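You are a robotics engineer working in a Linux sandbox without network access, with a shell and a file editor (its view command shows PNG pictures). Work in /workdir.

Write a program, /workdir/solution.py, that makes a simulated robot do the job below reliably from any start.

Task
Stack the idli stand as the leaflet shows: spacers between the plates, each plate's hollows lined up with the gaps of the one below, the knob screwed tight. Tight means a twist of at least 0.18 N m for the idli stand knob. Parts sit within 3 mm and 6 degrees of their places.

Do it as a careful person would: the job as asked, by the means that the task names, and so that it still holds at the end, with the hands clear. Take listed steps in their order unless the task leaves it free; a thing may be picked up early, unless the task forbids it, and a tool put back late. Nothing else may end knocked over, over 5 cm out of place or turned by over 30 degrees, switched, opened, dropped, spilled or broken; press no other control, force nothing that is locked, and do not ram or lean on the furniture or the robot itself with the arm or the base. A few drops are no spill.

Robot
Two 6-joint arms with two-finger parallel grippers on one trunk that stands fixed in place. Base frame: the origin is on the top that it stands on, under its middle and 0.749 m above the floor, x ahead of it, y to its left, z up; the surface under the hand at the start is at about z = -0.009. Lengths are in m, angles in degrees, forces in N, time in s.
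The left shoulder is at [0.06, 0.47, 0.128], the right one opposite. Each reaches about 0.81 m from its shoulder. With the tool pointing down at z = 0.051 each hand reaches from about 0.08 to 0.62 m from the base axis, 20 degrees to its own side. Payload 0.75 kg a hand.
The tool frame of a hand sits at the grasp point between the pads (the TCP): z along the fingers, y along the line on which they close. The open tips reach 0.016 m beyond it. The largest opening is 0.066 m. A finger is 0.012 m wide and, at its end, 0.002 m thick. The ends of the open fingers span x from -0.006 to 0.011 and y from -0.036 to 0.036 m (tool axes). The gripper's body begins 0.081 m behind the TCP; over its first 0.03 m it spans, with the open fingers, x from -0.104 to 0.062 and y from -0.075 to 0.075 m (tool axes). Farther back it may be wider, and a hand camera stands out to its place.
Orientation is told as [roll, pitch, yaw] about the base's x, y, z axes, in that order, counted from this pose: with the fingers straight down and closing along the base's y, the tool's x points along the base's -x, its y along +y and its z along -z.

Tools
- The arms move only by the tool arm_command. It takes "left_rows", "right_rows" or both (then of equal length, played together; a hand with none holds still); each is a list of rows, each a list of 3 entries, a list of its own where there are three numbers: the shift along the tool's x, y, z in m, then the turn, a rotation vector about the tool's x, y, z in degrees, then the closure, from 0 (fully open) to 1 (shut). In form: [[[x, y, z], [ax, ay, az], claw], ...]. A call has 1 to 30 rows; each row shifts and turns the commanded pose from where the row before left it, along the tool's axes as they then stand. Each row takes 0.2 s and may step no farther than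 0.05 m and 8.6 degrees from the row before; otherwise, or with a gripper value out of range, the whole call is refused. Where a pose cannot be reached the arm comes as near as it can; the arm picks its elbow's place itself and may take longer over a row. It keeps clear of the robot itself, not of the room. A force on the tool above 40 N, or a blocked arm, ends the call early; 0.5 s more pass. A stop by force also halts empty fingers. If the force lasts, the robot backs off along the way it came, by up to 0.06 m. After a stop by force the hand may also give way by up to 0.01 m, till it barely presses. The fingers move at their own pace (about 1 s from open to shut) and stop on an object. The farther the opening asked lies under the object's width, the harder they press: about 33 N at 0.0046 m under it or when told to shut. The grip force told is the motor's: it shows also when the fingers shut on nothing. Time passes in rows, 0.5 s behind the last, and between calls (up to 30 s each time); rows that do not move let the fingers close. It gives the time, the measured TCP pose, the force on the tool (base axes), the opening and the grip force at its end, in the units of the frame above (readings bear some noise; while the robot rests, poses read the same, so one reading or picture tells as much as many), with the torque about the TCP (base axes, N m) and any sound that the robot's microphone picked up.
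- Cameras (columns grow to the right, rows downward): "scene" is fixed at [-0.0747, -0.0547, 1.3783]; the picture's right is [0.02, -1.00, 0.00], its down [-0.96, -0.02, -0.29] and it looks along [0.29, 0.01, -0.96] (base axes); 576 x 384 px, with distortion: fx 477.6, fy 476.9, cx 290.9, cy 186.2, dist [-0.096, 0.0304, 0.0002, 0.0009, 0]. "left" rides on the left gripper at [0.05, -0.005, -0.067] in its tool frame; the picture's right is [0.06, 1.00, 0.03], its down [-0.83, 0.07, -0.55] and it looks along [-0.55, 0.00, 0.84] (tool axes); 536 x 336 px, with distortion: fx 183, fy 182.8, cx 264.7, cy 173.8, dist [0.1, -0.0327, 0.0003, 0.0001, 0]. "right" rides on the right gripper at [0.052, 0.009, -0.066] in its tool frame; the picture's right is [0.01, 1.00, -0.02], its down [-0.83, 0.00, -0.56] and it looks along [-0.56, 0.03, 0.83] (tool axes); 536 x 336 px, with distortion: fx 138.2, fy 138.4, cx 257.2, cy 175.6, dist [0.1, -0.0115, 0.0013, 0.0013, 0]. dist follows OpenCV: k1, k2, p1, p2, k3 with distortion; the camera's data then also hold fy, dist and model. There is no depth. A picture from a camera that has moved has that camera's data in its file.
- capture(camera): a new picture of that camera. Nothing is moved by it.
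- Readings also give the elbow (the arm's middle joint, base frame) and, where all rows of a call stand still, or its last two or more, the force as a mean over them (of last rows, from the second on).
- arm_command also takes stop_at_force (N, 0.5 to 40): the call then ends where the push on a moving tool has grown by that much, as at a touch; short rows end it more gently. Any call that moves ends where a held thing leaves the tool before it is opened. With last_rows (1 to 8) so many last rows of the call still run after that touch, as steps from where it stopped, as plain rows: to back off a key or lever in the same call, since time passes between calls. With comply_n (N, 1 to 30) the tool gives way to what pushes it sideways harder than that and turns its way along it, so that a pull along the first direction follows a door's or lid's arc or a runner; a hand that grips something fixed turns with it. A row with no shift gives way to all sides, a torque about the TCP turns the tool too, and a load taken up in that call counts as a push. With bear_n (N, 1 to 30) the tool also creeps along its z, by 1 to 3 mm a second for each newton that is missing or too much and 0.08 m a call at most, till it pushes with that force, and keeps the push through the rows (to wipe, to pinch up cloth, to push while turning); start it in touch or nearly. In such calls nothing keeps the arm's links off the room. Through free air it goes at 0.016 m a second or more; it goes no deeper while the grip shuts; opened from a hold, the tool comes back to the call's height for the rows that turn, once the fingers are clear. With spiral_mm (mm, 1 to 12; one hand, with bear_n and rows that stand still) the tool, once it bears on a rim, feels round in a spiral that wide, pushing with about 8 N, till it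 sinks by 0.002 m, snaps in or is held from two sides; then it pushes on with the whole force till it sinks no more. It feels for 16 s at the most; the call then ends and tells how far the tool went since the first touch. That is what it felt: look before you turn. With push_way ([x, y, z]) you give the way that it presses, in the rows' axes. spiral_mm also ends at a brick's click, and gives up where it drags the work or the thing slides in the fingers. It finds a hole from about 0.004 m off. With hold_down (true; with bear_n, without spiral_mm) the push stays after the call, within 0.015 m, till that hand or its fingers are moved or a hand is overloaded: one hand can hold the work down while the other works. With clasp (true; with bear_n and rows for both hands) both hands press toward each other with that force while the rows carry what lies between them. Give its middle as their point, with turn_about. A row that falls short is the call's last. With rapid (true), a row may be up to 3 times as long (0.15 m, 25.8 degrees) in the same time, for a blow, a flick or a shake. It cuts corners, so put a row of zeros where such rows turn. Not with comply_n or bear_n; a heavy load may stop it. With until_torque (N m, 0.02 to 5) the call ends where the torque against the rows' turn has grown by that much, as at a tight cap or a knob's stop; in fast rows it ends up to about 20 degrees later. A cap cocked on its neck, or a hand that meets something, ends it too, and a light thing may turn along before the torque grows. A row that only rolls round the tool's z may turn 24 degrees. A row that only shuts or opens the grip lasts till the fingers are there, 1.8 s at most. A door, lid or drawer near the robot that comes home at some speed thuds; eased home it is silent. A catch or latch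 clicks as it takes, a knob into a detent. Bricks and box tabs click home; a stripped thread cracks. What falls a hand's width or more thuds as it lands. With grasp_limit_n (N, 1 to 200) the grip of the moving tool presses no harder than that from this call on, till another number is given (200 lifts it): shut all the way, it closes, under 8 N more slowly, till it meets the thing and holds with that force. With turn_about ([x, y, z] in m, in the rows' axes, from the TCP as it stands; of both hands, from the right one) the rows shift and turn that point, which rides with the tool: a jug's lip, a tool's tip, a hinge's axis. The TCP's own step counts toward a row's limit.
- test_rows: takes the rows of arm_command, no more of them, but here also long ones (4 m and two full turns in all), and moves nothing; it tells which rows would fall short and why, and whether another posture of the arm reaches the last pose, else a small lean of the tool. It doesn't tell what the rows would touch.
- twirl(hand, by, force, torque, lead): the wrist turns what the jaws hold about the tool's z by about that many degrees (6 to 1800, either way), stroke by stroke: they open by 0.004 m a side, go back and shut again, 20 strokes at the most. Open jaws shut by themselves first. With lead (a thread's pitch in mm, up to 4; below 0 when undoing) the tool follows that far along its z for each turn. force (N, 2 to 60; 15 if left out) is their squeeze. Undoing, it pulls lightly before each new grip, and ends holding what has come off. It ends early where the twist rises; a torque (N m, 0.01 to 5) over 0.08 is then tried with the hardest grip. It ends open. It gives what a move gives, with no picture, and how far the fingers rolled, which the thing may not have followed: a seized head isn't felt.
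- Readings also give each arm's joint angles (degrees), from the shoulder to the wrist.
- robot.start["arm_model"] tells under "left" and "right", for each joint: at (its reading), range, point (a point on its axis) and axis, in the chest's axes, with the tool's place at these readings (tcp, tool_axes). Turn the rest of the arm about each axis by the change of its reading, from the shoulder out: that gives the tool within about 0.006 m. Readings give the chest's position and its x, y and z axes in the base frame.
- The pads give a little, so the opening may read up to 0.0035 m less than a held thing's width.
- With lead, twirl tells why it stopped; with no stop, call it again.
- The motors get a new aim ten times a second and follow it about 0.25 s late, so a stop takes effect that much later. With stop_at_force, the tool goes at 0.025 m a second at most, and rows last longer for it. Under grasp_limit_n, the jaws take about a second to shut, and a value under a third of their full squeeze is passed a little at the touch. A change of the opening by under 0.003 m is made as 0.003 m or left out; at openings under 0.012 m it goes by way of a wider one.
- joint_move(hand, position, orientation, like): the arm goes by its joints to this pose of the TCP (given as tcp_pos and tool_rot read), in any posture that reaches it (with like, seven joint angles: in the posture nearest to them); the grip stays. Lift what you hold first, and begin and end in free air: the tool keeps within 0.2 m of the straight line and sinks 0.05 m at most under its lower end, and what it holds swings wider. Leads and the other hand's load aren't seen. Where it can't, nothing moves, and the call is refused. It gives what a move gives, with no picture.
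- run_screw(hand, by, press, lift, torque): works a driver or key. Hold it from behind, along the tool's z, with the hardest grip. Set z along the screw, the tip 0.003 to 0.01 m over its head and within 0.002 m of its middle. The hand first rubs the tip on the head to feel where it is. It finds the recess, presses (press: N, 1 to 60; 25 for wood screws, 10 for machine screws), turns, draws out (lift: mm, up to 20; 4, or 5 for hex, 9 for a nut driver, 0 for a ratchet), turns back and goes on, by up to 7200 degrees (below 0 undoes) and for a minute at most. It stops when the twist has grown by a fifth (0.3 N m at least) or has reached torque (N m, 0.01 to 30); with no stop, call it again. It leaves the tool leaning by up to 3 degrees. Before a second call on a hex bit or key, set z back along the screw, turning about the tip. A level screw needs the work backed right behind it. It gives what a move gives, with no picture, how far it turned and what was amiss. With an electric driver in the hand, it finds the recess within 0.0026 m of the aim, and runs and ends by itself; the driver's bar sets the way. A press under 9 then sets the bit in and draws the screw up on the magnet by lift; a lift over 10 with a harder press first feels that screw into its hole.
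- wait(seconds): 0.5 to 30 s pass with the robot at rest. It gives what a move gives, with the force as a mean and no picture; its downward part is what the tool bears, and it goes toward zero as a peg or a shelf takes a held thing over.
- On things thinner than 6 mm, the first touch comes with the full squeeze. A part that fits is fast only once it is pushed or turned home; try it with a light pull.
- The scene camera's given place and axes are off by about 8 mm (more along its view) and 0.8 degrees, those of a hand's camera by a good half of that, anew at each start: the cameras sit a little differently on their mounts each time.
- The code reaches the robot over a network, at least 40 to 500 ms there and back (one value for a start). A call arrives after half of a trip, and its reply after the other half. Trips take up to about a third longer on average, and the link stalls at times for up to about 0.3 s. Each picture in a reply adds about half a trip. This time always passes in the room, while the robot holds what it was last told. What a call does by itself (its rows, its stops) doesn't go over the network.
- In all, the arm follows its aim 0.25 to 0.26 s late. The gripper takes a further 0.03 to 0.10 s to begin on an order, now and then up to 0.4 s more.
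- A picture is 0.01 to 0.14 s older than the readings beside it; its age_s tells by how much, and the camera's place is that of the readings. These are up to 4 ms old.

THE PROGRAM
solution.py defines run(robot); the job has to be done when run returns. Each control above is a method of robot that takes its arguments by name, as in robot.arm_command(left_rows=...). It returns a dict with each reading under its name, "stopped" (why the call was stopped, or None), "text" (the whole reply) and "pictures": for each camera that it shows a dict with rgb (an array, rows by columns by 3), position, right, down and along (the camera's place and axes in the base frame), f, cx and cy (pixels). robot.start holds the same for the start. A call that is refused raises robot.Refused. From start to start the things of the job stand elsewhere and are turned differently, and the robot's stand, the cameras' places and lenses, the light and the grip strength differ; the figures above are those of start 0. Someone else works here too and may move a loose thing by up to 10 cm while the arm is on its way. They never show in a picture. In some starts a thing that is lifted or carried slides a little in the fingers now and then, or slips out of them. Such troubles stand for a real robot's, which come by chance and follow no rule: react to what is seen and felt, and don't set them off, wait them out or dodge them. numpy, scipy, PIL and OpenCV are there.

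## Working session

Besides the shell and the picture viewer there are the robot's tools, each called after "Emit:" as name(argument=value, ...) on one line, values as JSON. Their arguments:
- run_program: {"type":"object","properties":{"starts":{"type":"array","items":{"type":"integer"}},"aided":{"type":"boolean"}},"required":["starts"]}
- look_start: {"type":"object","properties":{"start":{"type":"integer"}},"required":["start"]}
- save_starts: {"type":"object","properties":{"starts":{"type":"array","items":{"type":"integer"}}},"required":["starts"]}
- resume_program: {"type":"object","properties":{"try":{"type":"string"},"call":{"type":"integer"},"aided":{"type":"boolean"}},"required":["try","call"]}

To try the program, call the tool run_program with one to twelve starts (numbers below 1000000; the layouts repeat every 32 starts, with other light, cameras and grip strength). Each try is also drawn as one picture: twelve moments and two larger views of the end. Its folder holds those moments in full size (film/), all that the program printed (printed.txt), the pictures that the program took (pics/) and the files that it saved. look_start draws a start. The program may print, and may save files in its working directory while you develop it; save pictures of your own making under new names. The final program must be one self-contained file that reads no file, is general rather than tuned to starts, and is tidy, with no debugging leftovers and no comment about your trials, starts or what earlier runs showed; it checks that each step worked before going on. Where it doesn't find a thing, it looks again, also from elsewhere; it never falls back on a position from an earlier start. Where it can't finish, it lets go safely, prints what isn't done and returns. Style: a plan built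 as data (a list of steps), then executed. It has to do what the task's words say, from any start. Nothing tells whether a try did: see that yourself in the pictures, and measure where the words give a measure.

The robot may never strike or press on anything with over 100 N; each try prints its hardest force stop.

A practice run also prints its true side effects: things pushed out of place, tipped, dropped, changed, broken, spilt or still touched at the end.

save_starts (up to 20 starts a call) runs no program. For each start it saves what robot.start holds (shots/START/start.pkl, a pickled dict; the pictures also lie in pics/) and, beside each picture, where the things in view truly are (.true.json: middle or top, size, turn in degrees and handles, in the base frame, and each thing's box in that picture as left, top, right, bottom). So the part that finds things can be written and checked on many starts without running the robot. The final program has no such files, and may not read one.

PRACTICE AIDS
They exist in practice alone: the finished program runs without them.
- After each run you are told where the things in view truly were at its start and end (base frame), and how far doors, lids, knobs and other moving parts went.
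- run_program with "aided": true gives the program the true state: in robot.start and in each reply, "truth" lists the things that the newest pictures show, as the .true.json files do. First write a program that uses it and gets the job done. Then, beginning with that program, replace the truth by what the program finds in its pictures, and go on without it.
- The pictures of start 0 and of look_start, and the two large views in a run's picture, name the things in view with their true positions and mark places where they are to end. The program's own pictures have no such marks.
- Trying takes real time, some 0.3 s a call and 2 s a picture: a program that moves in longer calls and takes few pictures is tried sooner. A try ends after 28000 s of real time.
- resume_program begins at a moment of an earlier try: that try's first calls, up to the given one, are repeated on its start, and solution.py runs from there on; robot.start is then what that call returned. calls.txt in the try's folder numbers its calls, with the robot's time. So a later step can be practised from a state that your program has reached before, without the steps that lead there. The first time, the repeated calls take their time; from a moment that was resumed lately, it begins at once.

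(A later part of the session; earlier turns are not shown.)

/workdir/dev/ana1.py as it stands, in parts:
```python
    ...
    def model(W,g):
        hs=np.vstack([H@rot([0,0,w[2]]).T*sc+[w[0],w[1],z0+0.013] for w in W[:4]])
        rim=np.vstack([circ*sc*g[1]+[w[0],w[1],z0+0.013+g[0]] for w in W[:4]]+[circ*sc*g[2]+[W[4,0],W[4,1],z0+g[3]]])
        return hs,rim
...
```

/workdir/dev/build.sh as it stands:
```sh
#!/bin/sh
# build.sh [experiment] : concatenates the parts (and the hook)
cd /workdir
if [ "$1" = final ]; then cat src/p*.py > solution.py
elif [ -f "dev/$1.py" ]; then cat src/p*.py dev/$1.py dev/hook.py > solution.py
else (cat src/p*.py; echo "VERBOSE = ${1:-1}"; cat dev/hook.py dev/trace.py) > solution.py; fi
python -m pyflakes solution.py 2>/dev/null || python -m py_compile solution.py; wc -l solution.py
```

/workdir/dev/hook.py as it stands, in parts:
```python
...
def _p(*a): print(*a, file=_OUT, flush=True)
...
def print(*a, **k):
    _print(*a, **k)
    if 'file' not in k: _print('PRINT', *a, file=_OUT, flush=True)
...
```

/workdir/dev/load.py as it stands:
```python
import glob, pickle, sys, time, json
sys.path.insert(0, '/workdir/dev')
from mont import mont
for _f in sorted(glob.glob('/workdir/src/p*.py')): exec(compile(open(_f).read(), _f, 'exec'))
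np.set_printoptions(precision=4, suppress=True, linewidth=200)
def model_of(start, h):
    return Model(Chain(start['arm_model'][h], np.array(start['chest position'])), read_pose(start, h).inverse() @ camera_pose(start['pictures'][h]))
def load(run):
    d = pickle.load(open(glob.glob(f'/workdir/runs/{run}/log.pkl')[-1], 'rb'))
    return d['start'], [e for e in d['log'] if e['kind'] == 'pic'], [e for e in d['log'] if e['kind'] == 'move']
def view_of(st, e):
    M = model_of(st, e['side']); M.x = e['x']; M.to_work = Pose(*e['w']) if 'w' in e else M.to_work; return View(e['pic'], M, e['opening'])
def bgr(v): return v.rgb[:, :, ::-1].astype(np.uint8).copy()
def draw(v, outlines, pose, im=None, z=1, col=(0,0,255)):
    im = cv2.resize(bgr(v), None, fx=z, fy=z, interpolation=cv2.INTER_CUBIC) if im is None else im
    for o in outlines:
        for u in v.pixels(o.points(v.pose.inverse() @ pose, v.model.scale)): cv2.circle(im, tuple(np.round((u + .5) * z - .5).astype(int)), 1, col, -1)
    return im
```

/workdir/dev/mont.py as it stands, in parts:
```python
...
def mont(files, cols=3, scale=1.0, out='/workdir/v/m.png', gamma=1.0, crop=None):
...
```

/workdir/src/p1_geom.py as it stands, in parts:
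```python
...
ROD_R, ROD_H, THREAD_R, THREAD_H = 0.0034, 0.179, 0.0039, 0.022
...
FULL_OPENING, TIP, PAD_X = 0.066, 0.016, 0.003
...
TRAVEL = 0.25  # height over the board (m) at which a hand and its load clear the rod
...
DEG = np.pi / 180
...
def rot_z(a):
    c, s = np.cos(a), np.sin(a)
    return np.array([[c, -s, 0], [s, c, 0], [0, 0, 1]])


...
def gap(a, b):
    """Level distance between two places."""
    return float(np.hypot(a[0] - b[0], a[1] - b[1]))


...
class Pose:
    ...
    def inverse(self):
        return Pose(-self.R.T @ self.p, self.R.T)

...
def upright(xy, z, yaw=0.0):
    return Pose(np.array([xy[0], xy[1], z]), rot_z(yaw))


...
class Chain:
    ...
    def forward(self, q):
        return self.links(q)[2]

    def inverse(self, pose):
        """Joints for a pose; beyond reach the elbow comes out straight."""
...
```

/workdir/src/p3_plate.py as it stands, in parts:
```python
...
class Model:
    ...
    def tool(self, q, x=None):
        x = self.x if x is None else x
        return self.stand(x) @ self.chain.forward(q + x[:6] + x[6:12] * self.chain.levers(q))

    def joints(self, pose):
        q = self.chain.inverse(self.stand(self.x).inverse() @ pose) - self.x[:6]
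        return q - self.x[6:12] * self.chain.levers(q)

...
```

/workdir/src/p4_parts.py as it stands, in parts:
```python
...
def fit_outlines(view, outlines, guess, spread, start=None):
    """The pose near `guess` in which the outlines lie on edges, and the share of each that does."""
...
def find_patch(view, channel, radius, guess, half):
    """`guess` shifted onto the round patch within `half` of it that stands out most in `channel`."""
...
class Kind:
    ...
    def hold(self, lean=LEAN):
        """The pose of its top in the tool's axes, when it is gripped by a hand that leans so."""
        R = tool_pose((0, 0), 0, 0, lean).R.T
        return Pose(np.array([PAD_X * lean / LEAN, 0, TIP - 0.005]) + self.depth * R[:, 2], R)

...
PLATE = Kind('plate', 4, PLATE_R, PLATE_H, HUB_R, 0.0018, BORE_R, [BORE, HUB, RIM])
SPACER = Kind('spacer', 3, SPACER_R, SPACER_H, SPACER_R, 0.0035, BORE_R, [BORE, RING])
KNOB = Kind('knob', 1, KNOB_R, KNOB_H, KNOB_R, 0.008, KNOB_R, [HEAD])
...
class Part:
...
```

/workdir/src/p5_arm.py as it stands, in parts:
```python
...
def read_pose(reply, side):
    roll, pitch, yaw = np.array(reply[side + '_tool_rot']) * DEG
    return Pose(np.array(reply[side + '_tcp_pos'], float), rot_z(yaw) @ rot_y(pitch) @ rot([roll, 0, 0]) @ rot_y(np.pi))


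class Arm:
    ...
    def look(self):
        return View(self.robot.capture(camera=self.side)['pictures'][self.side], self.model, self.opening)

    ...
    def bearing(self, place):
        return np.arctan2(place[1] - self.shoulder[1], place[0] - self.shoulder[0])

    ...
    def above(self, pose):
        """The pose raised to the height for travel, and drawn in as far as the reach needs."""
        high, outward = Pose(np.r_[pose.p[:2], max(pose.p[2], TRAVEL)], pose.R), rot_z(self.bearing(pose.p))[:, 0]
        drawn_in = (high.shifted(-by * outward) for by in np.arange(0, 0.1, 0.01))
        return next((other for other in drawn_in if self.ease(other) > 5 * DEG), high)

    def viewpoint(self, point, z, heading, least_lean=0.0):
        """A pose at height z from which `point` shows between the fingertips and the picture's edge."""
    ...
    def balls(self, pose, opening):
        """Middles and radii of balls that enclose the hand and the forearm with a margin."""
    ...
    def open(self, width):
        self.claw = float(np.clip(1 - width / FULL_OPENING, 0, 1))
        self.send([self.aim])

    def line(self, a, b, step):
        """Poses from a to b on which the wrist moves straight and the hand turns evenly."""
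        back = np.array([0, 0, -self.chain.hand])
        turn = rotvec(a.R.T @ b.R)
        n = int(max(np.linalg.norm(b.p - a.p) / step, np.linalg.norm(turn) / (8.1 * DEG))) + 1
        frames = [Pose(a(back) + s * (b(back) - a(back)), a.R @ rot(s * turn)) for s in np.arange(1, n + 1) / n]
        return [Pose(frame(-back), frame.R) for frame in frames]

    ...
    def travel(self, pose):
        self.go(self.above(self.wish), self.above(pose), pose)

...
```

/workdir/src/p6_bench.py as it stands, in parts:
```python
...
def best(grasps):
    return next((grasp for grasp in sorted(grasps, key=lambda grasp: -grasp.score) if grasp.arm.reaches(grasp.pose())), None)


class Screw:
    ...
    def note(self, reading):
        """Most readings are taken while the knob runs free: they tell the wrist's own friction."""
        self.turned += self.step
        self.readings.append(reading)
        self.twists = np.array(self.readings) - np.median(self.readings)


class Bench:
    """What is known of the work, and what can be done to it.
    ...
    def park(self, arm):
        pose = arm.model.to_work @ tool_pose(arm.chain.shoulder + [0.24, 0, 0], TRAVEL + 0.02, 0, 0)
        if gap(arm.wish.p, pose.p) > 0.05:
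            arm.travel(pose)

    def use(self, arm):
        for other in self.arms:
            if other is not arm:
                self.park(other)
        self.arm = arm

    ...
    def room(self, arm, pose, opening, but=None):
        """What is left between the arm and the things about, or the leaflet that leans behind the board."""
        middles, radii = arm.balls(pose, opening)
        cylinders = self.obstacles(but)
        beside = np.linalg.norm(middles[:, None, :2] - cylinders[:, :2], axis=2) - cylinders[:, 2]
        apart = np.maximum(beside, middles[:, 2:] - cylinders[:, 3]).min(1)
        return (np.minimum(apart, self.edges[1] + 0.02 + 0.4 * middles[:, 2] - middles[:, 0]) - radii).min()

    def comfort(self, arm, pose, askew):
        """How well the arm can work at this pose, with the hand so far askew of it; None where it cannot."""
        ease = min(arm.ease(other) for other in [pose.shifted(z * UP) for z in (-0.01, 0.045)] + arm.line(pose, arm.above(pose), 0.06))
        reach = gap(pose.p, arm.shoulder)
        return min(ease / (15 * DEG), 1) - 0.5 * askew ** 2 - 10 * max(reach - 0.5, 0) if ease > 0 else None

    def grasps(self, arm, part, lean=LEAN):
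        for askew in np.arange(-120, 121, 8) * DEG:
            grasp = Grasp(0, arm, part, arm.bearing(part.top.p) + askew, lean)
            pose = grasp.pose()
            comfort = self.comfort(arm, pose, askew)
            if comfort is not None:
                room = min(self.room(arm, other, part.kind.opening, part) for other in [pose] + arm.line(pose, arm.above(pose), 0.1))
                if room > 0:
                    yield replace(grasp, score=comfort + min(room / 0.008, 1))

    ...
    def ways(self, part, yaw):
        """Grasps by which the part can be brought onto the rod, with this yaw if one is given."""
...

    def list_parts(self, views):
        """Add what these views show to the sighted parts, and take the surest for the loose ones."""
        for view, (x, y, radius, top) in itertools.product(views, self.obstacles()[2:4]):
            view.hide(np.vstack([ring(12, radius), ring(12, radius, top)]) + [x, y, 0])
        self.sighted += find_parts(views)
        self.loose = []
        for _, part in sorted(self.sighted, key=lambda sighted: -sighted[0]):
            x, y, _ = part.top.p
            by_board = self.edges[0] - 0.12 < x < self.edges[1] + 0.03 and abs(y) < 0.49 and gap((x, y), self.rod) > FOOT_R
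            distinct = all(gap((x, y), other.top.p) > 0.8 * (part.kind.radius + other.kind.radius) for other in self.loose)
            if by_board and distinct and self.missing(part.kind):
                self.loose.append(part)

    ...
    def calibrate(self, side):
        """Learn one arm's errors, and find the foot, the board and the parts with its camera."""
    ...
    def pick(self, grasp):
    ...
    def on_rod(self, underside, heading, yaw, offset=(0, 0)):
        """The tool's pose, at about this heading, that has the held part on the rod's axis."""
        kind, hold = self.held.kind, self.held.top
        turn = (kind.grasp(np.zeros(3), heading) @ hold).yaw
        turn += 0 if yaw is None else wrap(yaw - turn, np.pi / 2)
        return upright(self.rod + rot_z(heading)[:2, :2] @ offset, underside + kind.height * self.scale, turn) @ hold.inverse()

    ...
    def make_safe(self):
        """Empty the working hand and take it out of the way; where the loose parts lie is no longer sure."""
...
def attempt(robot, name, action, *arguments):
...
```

View /workdir/v/m.png

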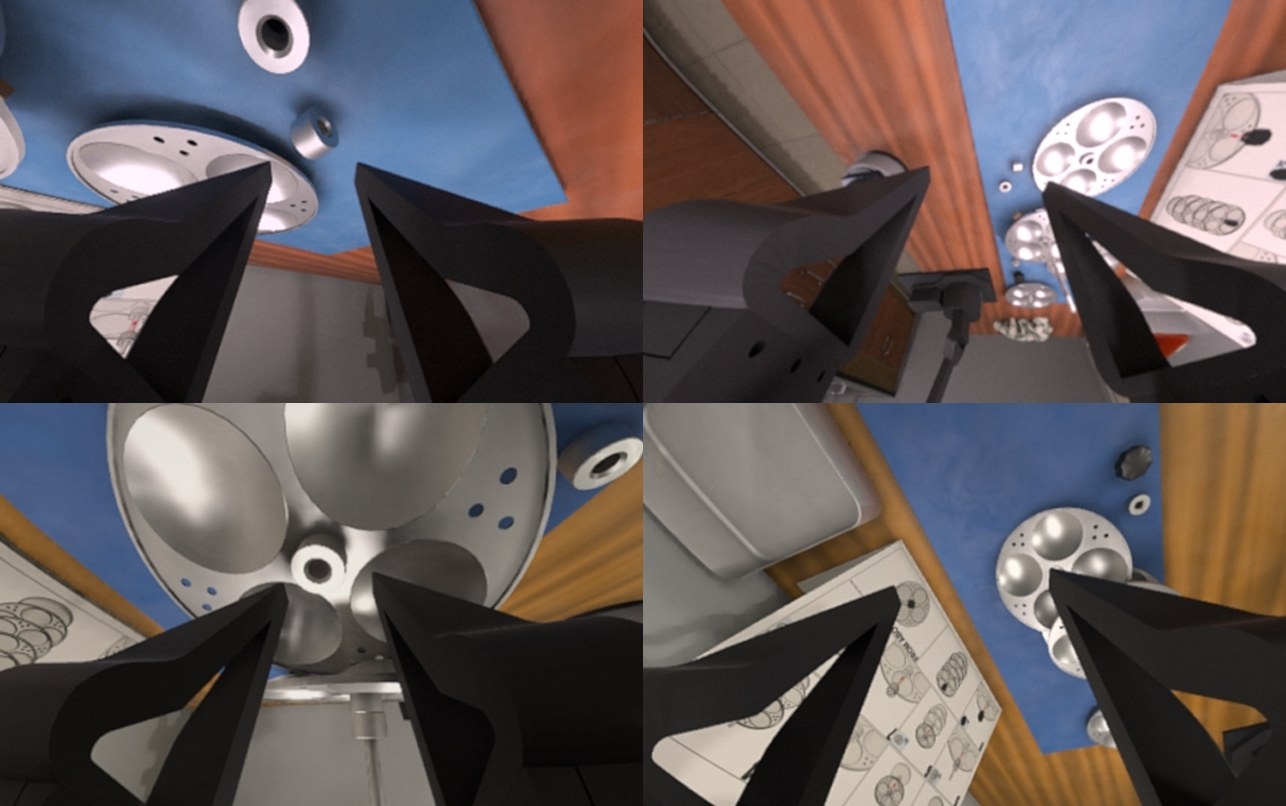

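```bash
cd /workdir
python - <<'E'
p='/workdir/src/p6_bench.py'; s=open(p).read()
s=s.replace('''    def list_parts(self, views):''','''    def look_round(self, point, height):
        """Pictures of a place from three sides, from as little over `height` as there is room for."""
        self.use(min(self.arms, key=lambda arm: gap(arm.shoulder, point)))
        arm, views = self.arm, []
        arm.claw = 0.0
        for aside, lean in ((-0.35, 0), (0, 25 * DEG), (0.35, 0)):
            poses = (arm.viewpoint(point + aside * (z - point[2] + 0.07) * rot_z(heading)[:, 1], z, heading, lean)
                     for z in np.arange(height, TRAVEL + 0.02, 0.02)
                     for heading in arm.bearing(point) + np.array([0, 30, -30, 60, -60, 90, -90]) * DEG)
            roomy = (pose for pose in poses if self.comfort(arm, pose, 0) and self.room(arm, pose, FULL_OPENING) > 0.01)
            for pose in itertools.islice(roomy, 1):
                arm.travel(pose)
                views.append(arm.look())
        return views

    def list_parts(self, views):''')
s=s.replace('''        """What is left between the arm and the things about, or the leaflet that leans behind the board."""
        middles, radii = arm.balls(pose, opening)
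''','''        """What is left, on the way down to a pose, between the arm and the things about or the leaflet behind them."""
        way = [pose] + arm.line(pose, arm.above(pose), 0.1)
        middles, radii = map(np.concatenate, zip(*(arm.balls(other, opening) for other in way)))
''')
s=s.replace('''min(self.room(arm, other, part.kind.opening, part) for other in [pose] + arm.line(pose, arm.above(pose), 0.1))''','''self.room(arm, pose, part.kind.opening, part)''')
open(p,'w').write(s)
E
cat > dev/drops.py <<'E'
def run(robot):
    b = Bench(robot); rng = np.random.default_rng(int(robot.start['pictures']['scene']['rgb'].sum()))
    for side in ('left', 'right'): b.calibrate(side)
    T0 = robot.capture(camera='scene')['truth'] + robot.start['truth']
    foot = next(t for t in T0 if 'foot' in t['name']); board = next(t for t in T0 if 'board' in t['name'])
    W = upright(foot['centre'], board['centre'][2] + board['size'][2] / 2, (board['yaw'] + 90) * DEG).inverse()
    K = {'plate': PLATE, 'spacer': SPACER, 'knob': KNOB}
    def truth():
        for a in b.arms: b.park(a)
        T = robot.capture(camera='scene')['truth']
        return [(K[t['name'].split()[-1]], W(t['centre']), t.get('tilt', 0), t['yaw'] * DEG + W.yaw) for t in T if t['name'].split()[-1] in K and gap(W(t['centre']), b.rod) > 0.012]
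    n = int(rng.choice([0, 1, 1, 2, 3, 3, 4]))
    for place, kind in enumerate([PLATE, SPACER] * 3):
        if place < n:
            for _ in range(3):
                if attempt(robot, 'add', b.add, kind, place): break
                b.make_safe()
    cases = []; T = truth()
    for k in range(16):
        b.loose, good = [], []
        for kind, c, tilt, yaw in T:
            flat = tilt < 2 and abs(c[2] - kind.height / 2) < 0.003
            b.loose.append(Part(kind, upright(c, kind.height * b.scale if flat else c[2] + 0.015, yaw)))
            if flat and all(gap(c, c2) > kind.radius + k2.radius - 0.004 or c2 is c for k2, c2, _, _ in T): good.append(b.loose[-1])
        order = sorted(good, key=lambda p: rng.random() * (1.5 if p.kind is PLATE else 1))
        grasp = next(filter(None, (best(b.ways(p, None)) for p in order)), None)
        if grasp is None: break
        kind, was = grasp.part.kind, grasp.part.top.p
        try:
            b.pick(grasp); arm = b.arm
            pose = b.on_rod(ROD_H * b.scale + 0.025, grasp.rod_heading, None); path = [arm.wish]
            for p in (arm.above(arm.wish), arm.above(pose), pose): path += arm.line(path[-1], p, 0.025)
            aims = [arm.chain.forward(arm.model.joints(p)) for p in path[1:]][:27]
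            cut = int(rng.integers(3, len(aims))); aims = (aims + aims[-1:] * 3)[:cut + 3]
            rows = arm.rows(aims)
            for r in rows[arm.side + '_rows'][cut:]: r[2] = 0.3
            r = robot.arm_command(**rows); arm.aim = read_pose(r, arm.side) if r['stopped'] else aims[-1]; arm.note(r); arm.claw = 0.3
            b.held = b.carried = None
        except Trouble as e:
            _p('trouble', e); b.make_safe(); T = truth(); continue
        drop = arm.pose.p; old = T; T = truth()
        new = [t for t in T if t[0] is kind and all(np.linalg.norm(t[1] - o[1]) > 0.002 or abs(t[2] - o[2]) > 5 for o in old)]
        new.sort(key=lambda t: -min(gap(t[1], o[1]) for o in old if gap(o[1], was) > 0.01) if len(old) > 1 else 0)
        _p('DROP', kind.name, 'stack', len(b.stacked), 'from', (was[:2] * 1000).round(), 'hand', (drop * 1000).round(), 'lands', [((t[1] * 1000).round(), t[2]) for t in new[:1]])
        if new and (new[0][2] > 2 or abs(new[0][1][2] - kind.height / 2) > 0.003):
            _, c, tilt, yaw = new[0]; first = sum(e['kind'] == 'pic' for e in _LOG); marks = [first]
            b.loose = [Part(t[0], upright(t[1], t[1][2] + 0.015)) for t in T]
            for f in (b.survey, lambda: b.look_round(drop * [1, 1, 0], TRAVEL if kind is PLATE else 0.13), lambda: kind is PLATE or b.look_round(c + rng.normal(0, 0.005, 3), c[2] + 0.05)):
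                attempt(robot, 'look', f); marks.append(sum(e['kind'] == 'pic' for e in _LOG))
            cases.append(dict(kind=kind.name, c=c, tilt=tilt, yaw=yaw, drop=drop, was=was, marks=marks, stacked=len(b.stacked), rod=b.rod, edges=b.edges, all=[(t[0].name,) + t[1:] for t in T]))
            _pickle.dump(cases, open('cases.pkl', 'wb'))
E
sh dev/build.sh drops
```

```text
1531 solution.py
```

Emit:
run_program(starts=[32], aided=true)

```text
start 32: the program ran to its end; ended at 290 s after 227 calls; force stops 0; side effects: none; picture: runs/026_start32/film.png
truly, at the start (base frame, m): idli plate middle [0.288, 0.269, 0.014], turned -51.0 degrees; steel spacer middle [0.259, 0.106, 0.009], turned -147.0 degrees; idli plate middle [0.43, -0.204, 0.014], turned -41.0 degrees; steel spacer middle [0.247, 0.063, 0.009], turned -134.0 degrees; idli plate middle [0.42, 0.107, 0.014], turned 9.0 degrees; steel spacer middle [0.282, -0.145, 0.009], turned 102.0 degrees; idli plate middle [0.305, -0.336, 0.014], turned 67.0 degrees; idli stand knob middle [0.286, -0.208, 0.015], turned -128.0 degrees; idli stand foot middle [0.321, -0.04, 0.092], turned -88.0 degrees; blue work board middle [0.359, -0.038, 0.0], turned -88.0 degrees; idli stand leaflet middle [0.634, -0.027, 0.124], turned -88.0 degrees; steel liner middle [0.653, -0.371, 0.024], turned -88.0 degrees
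truly, at the end (base frame, m): idli plate middle [0.321, -0.04, 0.043], turned -88.0 degrees; idli plate middle [0.43, -0.204, 0.014], turned -41.0 degrees; steel spacer middle [0.247, 0.063, 0.009], turned -134.0 degrees; idli plate middle [0.322, -0.039, 0.081], turned -43.0 degrees; steel spacer middle [0.282, -0.145, 0.009], turned 102.0 degrees; idli plate middle [0.305, -0.336, 0.014], turned 67.0 degrees; idli stand knob middle [0.286, -0.208, 0.015], turned -128.0 degrees; green checked napkin middle [0.276, -0.646, 0.009], its own corners [[0.386, -0.666, -0.009], [0.362, -0.567, -0.009], [0.185, -0.641, -0.009], [0.298, -0.761, -0.006]], 29% lying open
```

```bash
cd /workdir && python - <<'E'
exec(open('/workdir/dev/load.py').read())
st,P,M=load('026_start32')
for t in st['truth']:
    if t['name'].split()[-1] in('board','foot','knob'): print({a:b for a,b in t.items() if a!='box'})
E
```

```text
{'name': 'idli stand knob', 'centre': [0.286, -0.208, 0.015], 'size': [0.033, 0.033, 0.025], 'yaw': -128.0, 'tilt': 0, 'foot_top_z': [0.002, 0.027]}
{'name': 'idli stand foot', 'centre': [0.321, -0.04, 0.092], 'size': [0.116, 0.116, 0.179], 'yaw': -88.0, 'tilt': 0, 'foot_top_z': [0.002, 0.181]}
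{'name': 'blue work board', 'centre': [0.359, -0.038, 0.0], 'size': [0.771, 0.289, 0.018], 'yaw': -88.0, 'tilt': 0, 'foot_top_z': [-0.009, 0.009]}
```

```bash
cd /workdir && sed -i "s|board\['centre'\]\[2\] + board\['size'\]\[2\] / 2|foot['foot_top_z'][0]|" dev/drops.py && sh dev/build.sh drops
```

```text
1531 solution.py
```

Emit:
run_program(starts=[32], aided=true)

```text
start 32: the program ran to its end; ended at 654 s after 463 calls; force stops 0; side effects: none; picture: runs/027_start32/film.png
truly, at the start (base frame, m): idli plate middle [0.288, 0.269, 0.014], turned -51.0 degrees; steel spacer middle [0.259, 0.106, 0.009], turned -147.0 degrees; idli plate middle [0.43, -0.204, 0.014], turned -41.0 degrees; steel spacer middle [0.247, 0.063, 0.009], turned -134.0 degrees; idli plate middle [0.42, 0.107, 0.014], turned 9.0 degrees; steel spacer middle [0.282, -0.145, 0.009], turned 102.0 degrees; idli plate middle [0.305, -0.336, 0.014], turned 67.0 degrees; idli stand knob middle [0.286, -0.208, 0.015], turned -128.0 degrees; idli stand foot middle [0.321, -0.04, 0.092], turned -88.0 degrees; blue work board middle [0.359, -0.038, 0.0], turned -88.0 degrees; idli stand leaflet middle [0.634, -0.027, 0.124], turned -88.0 degrees; steel liner middle [0.653, -0.371, 0.024], turned -88.0 degrees
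truly, at the end (base frame, m): idli plate middle [0.322, -0.039, 0.043], turned -88.0 degrees; steel spacer middle [0.322, -0.038, 0.062], turned -119.0 degrees; idli plate middle [0.428, -0.195, 0.015], turned 32.0 degrees; steel spacer middle [0.157, 0.105, 0.002], turned -141.0 degrees; idli plate middle [0.322, -0.039, 0.081], turned -37.0 degrees; steel spacer middle [0.241, -0.195, 0.009], turned 92.0 degrees; idli plate middle [0.32, -0.177, 0.044], turned 104.0 degrees; idli stand knob middle [0.332, -0.278, 0.019], turned 149.0 degrees; idli stand foot middle [0.322, -0.039, 0.092], turned -88.0 degrees; blue work board middle [0.359, -0.038, 0.0], turned -88.0 degrees
```

```bash
cd /workdir && grep -h "DROP\|trouble\|PRINT\|Error" runs/027_*/trace.txt | sed -e 's/array//; s/\.//g; s/  */ /g' | cut -c1-170
```

```text
DROP plate stack 3 from [ -26 -295] hand [ -32 -297 243] lands [(([ -28, -297, 12]), 0)]
DROP knob stack 3 from [ -41 -167] hand [ -8 -24 247] lands [(([ -48, -184, 17]), 90)]
DROP plate stack 3 from [ 103 -168] hand [ 3 -4 243] lands [(([ 102, -157, 12]), 180)]
DROP spacer stack 3 from [-70 106] hand [-69 113 216] lands [(([-59, 103, 7]), 0)]
DROP spacer stack 3 from [-59 103] hand [-46 89 247] lands [(([-49, 98, 7]), 0)]
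trouble the spacer does not lie as it was seen
DROP spacer stack 3 from [-49 98] hand [ -3 3 229] lands [(([-159, 151, 0]), 90)]
DROP plate stack 3 from [ -28 -297] hand [ -1 -30 239] lands [(([ -6, -137, 42]), 31)]
```

Emit:
run_program(starts=[33,35,36,43,44,47], aided=true)

```text
start 33: the program ran to its end; ended at 520 s after 320 calls; force stops 0; side effects: id plate2 was dropped, not set down; id plate0 was dropped, not set down; id plate3 was dropped, not set down; picture: runs/028_start33/film.png
truly, at the start (base frame, m): idli plate middle [0.336, 0.245, 0.021], turned 178.0 degrees; steel spacer middle [0.291, 0.127, 0.015], turned -176.0 degrees; idli plate middle [0.422, -0.203, 0.021], turned -165.0 degrees; steel spacer middle [0.275, 0.051, 0.015], turned -143.0 degrees; idli plate middle [0.444, 0.08, 0.021], turned 179.0 degrees; steel spacer middle [0.235, -0.162, 0.015], turned 42.0 degrees; idli plate middle [0.273, -0.36, 0.021], turned -98.0 degrees; idli stand knob middle [0.229, -0.234, 0.021], turned 117.0 degrees; idli stand foot middle [0.328, -0.054, 0.098], turned -95.0 degrees; blue work board middle [0.366, -0.057, 0.006], turned -95.0 degrees; idli stand leaflet middle [0.64, -0.081, 0.128], turned -95.0 degrees
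truly, at the end (base frame, m): idli plate middle [0.336, 0.101, 0.029], turned -171.0 degrees; steel spacer middle [0.312, 0.013, 0.015], turned 139.0 degrees; idli plate middle [0.421, -0.203, 0.021], turned -166.0 degrees; steel spacer middle [0.273, 0.05, 0.015], turned -144.0 degrees; idli plate middle [0.441, 0.073, 0.021], turned 175.0 degrees; steel spacer middle [0.234, -0.162, 0.015], turned 42.0 degrees; idli plate middle [0.302, -0.188, 0.032], turned -84.0 degrees; idli stand knob middle [0.092, 0.041, 0.009], turned -92.0 degrees; idli stand foot middle [0.328, -0.054, 0.098], turned -95.0 degrees; blue work board middle [0.366, -0.057, 0.006], turned -95.0 degrees; green checked napkin middle [0.206, -0.65, 0.015], its own corners [[0.312, -0.684, -0.003], [0.301, -0.583, -0.003], [0.116, -0.633, -0.003], [0.213, -0.766, 0.0]], 29% lying open; steel liner middle [0.615, -0.425, 0.028], turned -95.0 degrees; red chapati box middle [0.563, -0.682, 0.026], turned -95.0 degrees

start 35: the program ran to its end; ended at 833 s after 478 calls; force stops 1, the hardest at 42 N; side effects: id spacer2 on the floor; id plate2 was dropped, not set down; id plate3 was dropped, not set down; picture: runs/028_start35/film.png
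truly, at the start (base frame, m): idli plate middle [0.277, 0.268, 0.023], turned -14.0 degrees; steel spacer middle [0.253, 0.139, 0.018], turned 130.0 degrees; idli plate middle [0.448, -0.163, 0.023], turned 147.0 degrees; steel spacer middle [0.235, 0.048, 0.018], turned -125.0 degrees; idli plate middle [0.401, 0.132, 0.023], turned 76.0 degrees; steel spacer middle [0.242, -0.146, 0.018], turned 44.0 degrees; idli plate middle [0.305, -0.322, 0.023], turned -59.0 degrees; idli stand knob middle [0.276, -0.207, 0.024], turned 79.0 degrees; idli stand foot middle [0.323, -0.023, 0.1], turned -84.0 degrees; blue work board middle [0.361, -0.02, 0.009], turned -84.0 degrees; idli stand leaflet middle [0.634, 0.007, 0.132], turned -84.0 degrees
truly, at the end (base frame, m): idli plate middle [0.322, -0.022, 0.053], turned 4.0 degrees; steel spacer middle [0.312, 0.018, 0.059], turned 112.0 degrees; idli plate middle [0.449, -0.163, 0.023], turned 147.0 degrees; steel spacer middle [0.142, 0.106, 0.007], turned -57.0 degrees; idli plate middle [0.382, 0.112, 0.033], turned 69.0 degrees; idli plate middle [0.311, -0.177, 0.029], turned -28.0 degrees; idli stand knob middle [0.196, -0.199, 0.016], turned 85.0 degrees; green checked napkin middle [0.311, -0.631, 0.018], its own corners [[0.422, -0.646, 0.0], [0.392, -0.548, 0.0], [0.22, -0.631, 0.0], [0.339, -0.744, 0.003]], 29% lying open; idli stand foot middle [0.322, -0.022, 0.1], turned -84.0 degrees; blue work board middle [0.361, -0.02, 0.009], turned -84.0 degrees; idli stand leaflet middle [0.634, 0.007, 0.132], turned -84.0 degrees
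look: stopped in row 20 (left hand): the force on the tool passed its limit at 42 N (the readings are from after the stop); the commanded pose is now the measured one

start 36: the program ran to its end; ended at 376 s after 314 calls; force stops 1, the hardest at 56 N; side effects: id knob on the floor; picture: runs/028_start36/film.png
truly, at the start (base frame, m): idli plate middle [0.228, 0.264, 0.016], turned 131.0 degrees; steel spacer middle [0.19, 0.135, 0.011], turned 143.0 degrees; idli plate middle [0.367, -0.171, 0.016], turned -156.0 degrees; steel spacer middle [0.193, 0.061, 0.011], turned 130.0 degrees; idli plate middle [0.351, 0.146, 0.016], turned 109.0 degrees; steel spacer middle [0.202, -0.136, 0.011], turned -170.0 degrees; idli plate middle [0.252, -0.313, 0.016], turned -9.0 degrees; idli stand knob middle [0.21, -0.211, 0.017], turned 47.0 degrees; idli stand foot middle [0.262, -0.032, 0.091], turned -86.0 degrees; blue work board middle [0.299, -0.029, 0.002], turned -86.0 degrees; idli stand leaflet middle [0.573, -0.01, 0.129], turned -86.0 degrees; steel liner middle [0.602, -0.354, 0.026], turned -86.0 degrees
truly, at the end (base frame, m): idli plate middle [0.261, -0.03, 0.044], turned 94.0 degrees; idli plate middle [0.367, -0.171, 0.016], turned -156.0 degrees; steel spacer middle [0.193, 0.061, 0.011], turned 130.0 degrees; idli plate middle [0.261, -0.03, 0.08], turned 48.0 degrees; steel spacer middle [0.195, -0.136, 0.011], turned -175.0 degrees; idli plate middle [0.252, -0.313, 0.016], turned -9.0 degrees; idli stand knob middle [-0.443, 0.836, -0.731], turned -28.0 degrees; green checked napkin middle [0.233, -0.64, 0.011], its own corners [[0.344, -0.657, -0.006], [0.316, -0.559, -0.006], [0.141, -0.637, -0.006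], [0.258, -0.754, -0.004]], 29% lying open; steel liner middle [0.602, -0.354, 0.026], turned -86.0 degrees; red chapati box middle [0.591, -0.615, 0.024], turned -86.0 degrees
look: stopped in row 21 (left hand): the force on the tool passed its limit at 56 N (the readings are from after the stop); the commanded pose is now the measured one
ine 856, in send
    raise Trouble(reply['stopped'] or 'the %s hand cannot get there' % self.side)
<run_path>.Trouble: the left hand cannot get there

start 43: the program ran to its end; ended at 679 s after 435 calls; force stops 0; side effects: id plate3 was dropped, not set down; id plate2 was dropped, not set down; picture: runs/028_start43/film.png
truly, at the start (base frame, m): idli plate middle [0.237, 0.15, 0.02], turned -172.0 degrees; steel spacer middle [0.218, 0.022, 0.015], turned -60.0 degrees; idli plate middle [0.409, -0.314, 0.02], turned 39.0 degrees; steel spacer middle [0.203, -0.069, 0.015], turned 0.0 degrees; idli plate middle [0.378, 0.018, 0.02], turned 143.0 degrees; steel spacer middle [0.238, -0.276, 0.015], turned 178.0 degrees; idli plate middle [0.319, -0.464, 0.02], turned 151.0 degrees; idli stand knob middle [0.234, -0.316, 0.02], turned -10.0 degrees; idli stand foot middle [0.287, -0.159, 0.098], turned -83.0 degrees; blue work board middle [0.325, -0.154, 0.005], turned -83.0 degrees; steel liner middle [0.645, -0.463, 0.032], turned -83.0 degrees; idli stand leaflet middle [0.599, -0.121, 0.132], turned -83.0 degrees
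truly, at the end (base frame, m): idli plate middle [0.286, -0.157, 0.05], turned -171.0 degrees; steel spacer middle [0.287, -0.158, 0.069], turned -114.0 degrees; idli plate middle [0.409, -0.314, 0.02], turned 39.0 degrees; steel spacer middle [0.204, -0.103, 0.015], turned 6.0 degrees; idli plate middle [0.375, 0.012, 0.02], turned 145.0 degrees; steel spacer middle [0.238, -0.276, 0.015], turned 178.0 degrees; idli plate middle [0.326, -0.295, 0.038], turned -164.0 degrees; idli stand knob middle [0.234, -0.316, 0.02], turned -10.0 degrees; green checked napkin middle [0.289, -0.767, 0.014], its own corners [[0.401, -0.778, -0.003], [0.369, -0.682, -0.003], [0.198, -0.768, -0.003], [0.32, -0.879, -0.001]], 29% lying open; idli stand foot middle [0.286, -0.157, 0.098], turned -83.0 degrees; blue work board middle [0.325, -0.154, 0.005], turned -83.0 degrees; steel liner middle [0.645, -0.463, 0.032], turned -83.0 degrees

start 44: the program ran to its end; ended at 494 s after 307 calls; force stops 0; side effects: none; picture: runs/028_start44/film.png
truly, at the start (base frame, m): idli plate middle [0.325, 0.238, 0.023], turned 48.0 degrees; steel spacer middle [0.264, 0.103, 0.018], turned 59.0 degrees; idli plate middle [0.395, -0.223, 0.023], turned 95.0 degrees; steel spacer middle [0.26, 0.056, 0.018], turned 147.0 degrees; idli plate middle [0.417, 0.083, 0.023], turned 76.0 degrees; steel spacer middle [0.223, -0.191, 0.018], turned 50.0 degrees; idli plate middle [0.254, -0.348, 0.023], turned -105.0 degrees; idli stand knob middle [0.241, -0.233, 0.024], turned -15.0 degrees; idli stand foot middle [0.315, -0.06, 0.103], turned -95.0 degrees; blue work board middle [0.355, -0.064, 0.008], turned -95.0 degrees; idli stand leaflet middle [0.628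, -0.09, 0.131], turned -95.0 degrees
truly, at the end (base frame, m): idli plate middle [0.325, 0.238, 0.023], turned 48.0 degrees; steel spacer middle [0.273, 0.102, 0.018], turned -85.0 degrees; idli plate middle [0.313, -0.06, 0.054], turned 174.0 degrees; steel spacer middle [0.233, 0.005, 0.022], turned 176.0 degrees; idli plate middle [0.388, 0.017, 0.046], turned 74.0 degrees; steel spacer middle [0.223, -0.191, 0.018], turned 50.0 degrees; idli plate middle [0.285, -0.233, 0.035], turned -100.0 degrees; idli stand foot middle [0.313, -0.06, 0.103], turned -96.0 degrees; blue work board middle [0.355, -0.064, 0.008], turned -95.0 degrees; idli stand leaflet middle [0.628, -0.09, 0.131], turned -95.0 degrees

start 47: the program ran to its end; ended at 728 s after 503 calls; force stops 0; side effects: id plate3 was dropped, not set down; id plate1 was dropped, not set down; picture: runs/028_start47/film.png
truly, at the start (base frame, m): idli plate middle [0.218, 0.256, 0.014], turned -43.0 degrees; steel spacer middle [0.187, 0.146, 0.009], turned 113.0 degrees; idli plate middle [0.379, -0.17, 0.014], turned -36.0 degrees; steel spacer middle [0.192, 0.093, 0.009], turned 48.0 degrees; idli plate middle [0.355, 0.15, 0.014], turned 114.0 degrees; steel spacer middle [0.224, -0.127, 0.009], turned -159.0 degrees; idli plate middle [0.252, -0.319, 0.014], turned -100.0 degrees; idli stand knob middle [0.221, -0.175, 0.015], turned -11.0 degrees; idli stand foot middle [0.265, -0.026, 0.091], turned -85.0 degrees; blue work board middle [0.303, -0.023, 0.0], turned -85.0 degrees; idli stand leaflet middle [0.577, 0.0, 0.127], turned -85.0 degrees; steel liner middle [0.611, -0.343, 0.023], turned -85.0 degrees
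truly, at the end (base frame, m): idli plate middle [0.265, -0.024, 0.043], turned -85.0 degrees; steel spacer middle [0.264, -0.025, 0.062], turned 80.0 degrees; idli plate middle [0.362, -0.164, 0.014], turned -32.0 degrees; steel spacer middle [0.202, 0.052, 0.009], turned 23.0 degrees; idli plate middle [0.264, -0.024, 0.08], turned 49.0 degrees; steel spacer middle [0.262, -0.064, 0.089], turned 167.0 degrees; idli plate middle [0.244, -0.26, 0.023], turned -58.0 degrees; idli stand knob middle [0.213, -0.213, 0.017], turned 12.0 degrees; idli stand foot middle [0.265, -0.025, 0.091], turned -85.0 degrees; blue work board middle [0.303, -0.023, 0.0], turned -85.0 degrees; idli stand leaflet middle [0.577, 0.0, 0.127], turned -85.0 degrees
```

```bash
cd /workdir && grep -h "DROP\|trouble\|PRINT\|Error" runs/028_*/trace.txt | sed -e 's/array//; s/\.//g; s/[][(),]//g; s/DROP //; s/from.*hand//; s/  */ /g' | cut -c1-100 | sort | paste - - 
```

```text
 _p'trouble' e; bmake_safe; T = truth; continue	PRINT look: stopped in row 20 left hand: the force on the tool passed its limit at 42 N the readings
PRINT look: stopped in row 21 left hand: the force on the tool passed its limit at 56 N the readings	knob stack 0 -5 -5 241 lands -243 74 1 180
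knob stack 1 -67 -180 219 lands -145 -162 5 90	knob stack 3 -55 -147 221 lands -57 -150 13 0
knob stack 3 -56 -144 243 lands 	knob stack 3 1 -2 231 lands -671 645 -735 90
plate stack 0 -11 -79 240 lands -18 -139 25 8	plate stack 0 -3 75 248 lands -6 155 21 9
plate stack 0 53 77 249 lands 103 138 13 0	plate stack 1 -10 -123 248 lands -15 -175 24 16
plate stack 1 -7 -75 247 lands -28 -152 18 6	plate stack 1 106 174 138 lands 105 169 12 0
plate stack 1 14 20 246 lands 66 83 35 24	plate stack 1 34 71 250 lands 73 128 22 14
plate stack 1 65 111 226 lands 104 162 12 0	plate stack 1 92 155 213 lands 94 151 12 0
plate stack 1 99 164 194 lands 99 161 12 0	plate stack 2 -2 -285 249 lands 
plate stack 2 111 161 247 lands 110 161 12 0	plate stack 2 14 -72 245 lands 22 -140 30 9
plate stack 2 69 103 235 lands 109 157 12 0	plate stack 2 81 121 233 lands 
plate stack 2 82 121 235 lands 109 159 12 0	plate stack 3 -0 -3 238 lands -41 -231 21 12
plate stack 3 -1 -3 240 lands 50 -82 60 49	plate stack 3 -23 -219 247 lands 
plate stack 3 98 -156 178 lands 95 -154 12 0	spacer stack 0 -4 -0 236 lands -22 65 7 0
spacer stack 0 -63 138 232 lands -60 152 7 0	spacer stack 1 -31 64 244 lands -56 158 7 180
spacer stack 1 -4 2 229 lands -167 147 -4 0	spacer stack 1 -5 -1 228 lands -372 942 -740 90
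spacer stack 1 -54 57 244 lands -80 -139 7 0	spacer stack 1 -55 175 221 lands -49 169 7 0
spacer stack 1 -93 39 241 lands -87 58 11 90	spacer stack 1 5 9 200 lands -5 44 50 0
spacer stack 2 -56 84 239 lands -76 66 7 180	spacer stack 3 -0 -2 227 lands -6 -32 87 0
spacer stack 3 -23 24 250 lands -56 83 7 0	spacer stack 3 -44 108 249 lands -94 144 7 0
spacer stack 3 -47 88 249 lands -46 124 7 0	spacer stack 3 -61 130 220 lands 
trouble stopped in row 6 right hand: the held thing left the tool; the commanded pose is now the mea	trouble the knob does not lie as it was seen
trouble the knob does not lie as it was seen	trouble the knob does not lie as it was seen
trouble the knob does not lie as it was seen	trouble the knob does not lie as it was seen
trouble the knob does not lie as it was seen	trouble the knob does not lie as it was seen
trouble the knob does not lie as it was seen	trouble the knob does not lie as it was seen
trouble the knob does not lie as it was seen	trouble the knob does not lie as it was seen
trouble the knob does not lie as it was seen	trouble the knob does not lie as it was seen
trouble the knob does not lie as it was seen	trouble the left hand cannot get there
```

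```bash
cd /workdir && grep -c "knob does not" runs/028_*/trace.txt; grep -h -B1 "knob does not" runs/028_*/trace.txt | grep pic | head -20 | tr '\n' ' '; grep -B1 "spacer does not" runs/027*/trace.txt | grep pic
```

```text
runs/028_start33/trace.txt:5
runs/028_start35/trace.txt:0
runs/028_start36/trace.txt:0
runs/028_start43/trace.txt:9
runs/028_start44/trace.txt:0
runs/028_start47/trace.txt:0
   [pic 53 pick call 174]    [pic 67 pick call 219]    [pic 68 pick call 226]    [pic 69 pick call 233]    [pic 70 pick call 240]    [pic 59 pick call 233]    [pic 78 pick call 303]    [pic 79 pick call 310]    [pic 80 pick call 317]    [pic 81 pick call 324]    [pic 84 pick call 345]    [pic 85 pick call 352]    [pic 86 pick call 359]    [pic 87 pick call 366]    [pic 87 pick call 347]
```

```bash
cd /workdir && python - <<'E'
exec(open('/workdir/dev/load.py').read())
ims=[]
for run,k,kind in (('028_start33',53,KNOB),('028_start43',59,KNOB),('027_start32',87,SPACER)):
    st,P,M=load(run); v=view_of(st,P[k]); G=upright((v.tool@kind.hold()).p,kind.height*v.model.scale)
    s=find_patch(v,kind.outlines[0].channel,kind.patch,G,0.024); p,sh=fit_outlines(v,kind.outlines,G,[.01,.01,.0015,.006,.006,.05],s); print((s.p-G.p)*1000,(p.p-G.p)*1000,sh)
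    ims+=[draw(v,kind.outlines,p)[:200,60:480],cv2.cvtColor((v.tint*255).astype(np.uint8),cv2.COLOR_GRAY2BGR)[:200,60:480]]
mont(ims[::2]+ims[1::2],3,1)
E
```

```text
[-1.875  0.     0.   ] [-0.3255  1.7435  0.3283] [0.8333]
[-18.75    1.875   0.   ] [-18.8946   4.269   -0.4378] [0.0938]
[-18.0625  -9.0313   0.    ] [0. 0. 0.] [0. 0.]
```

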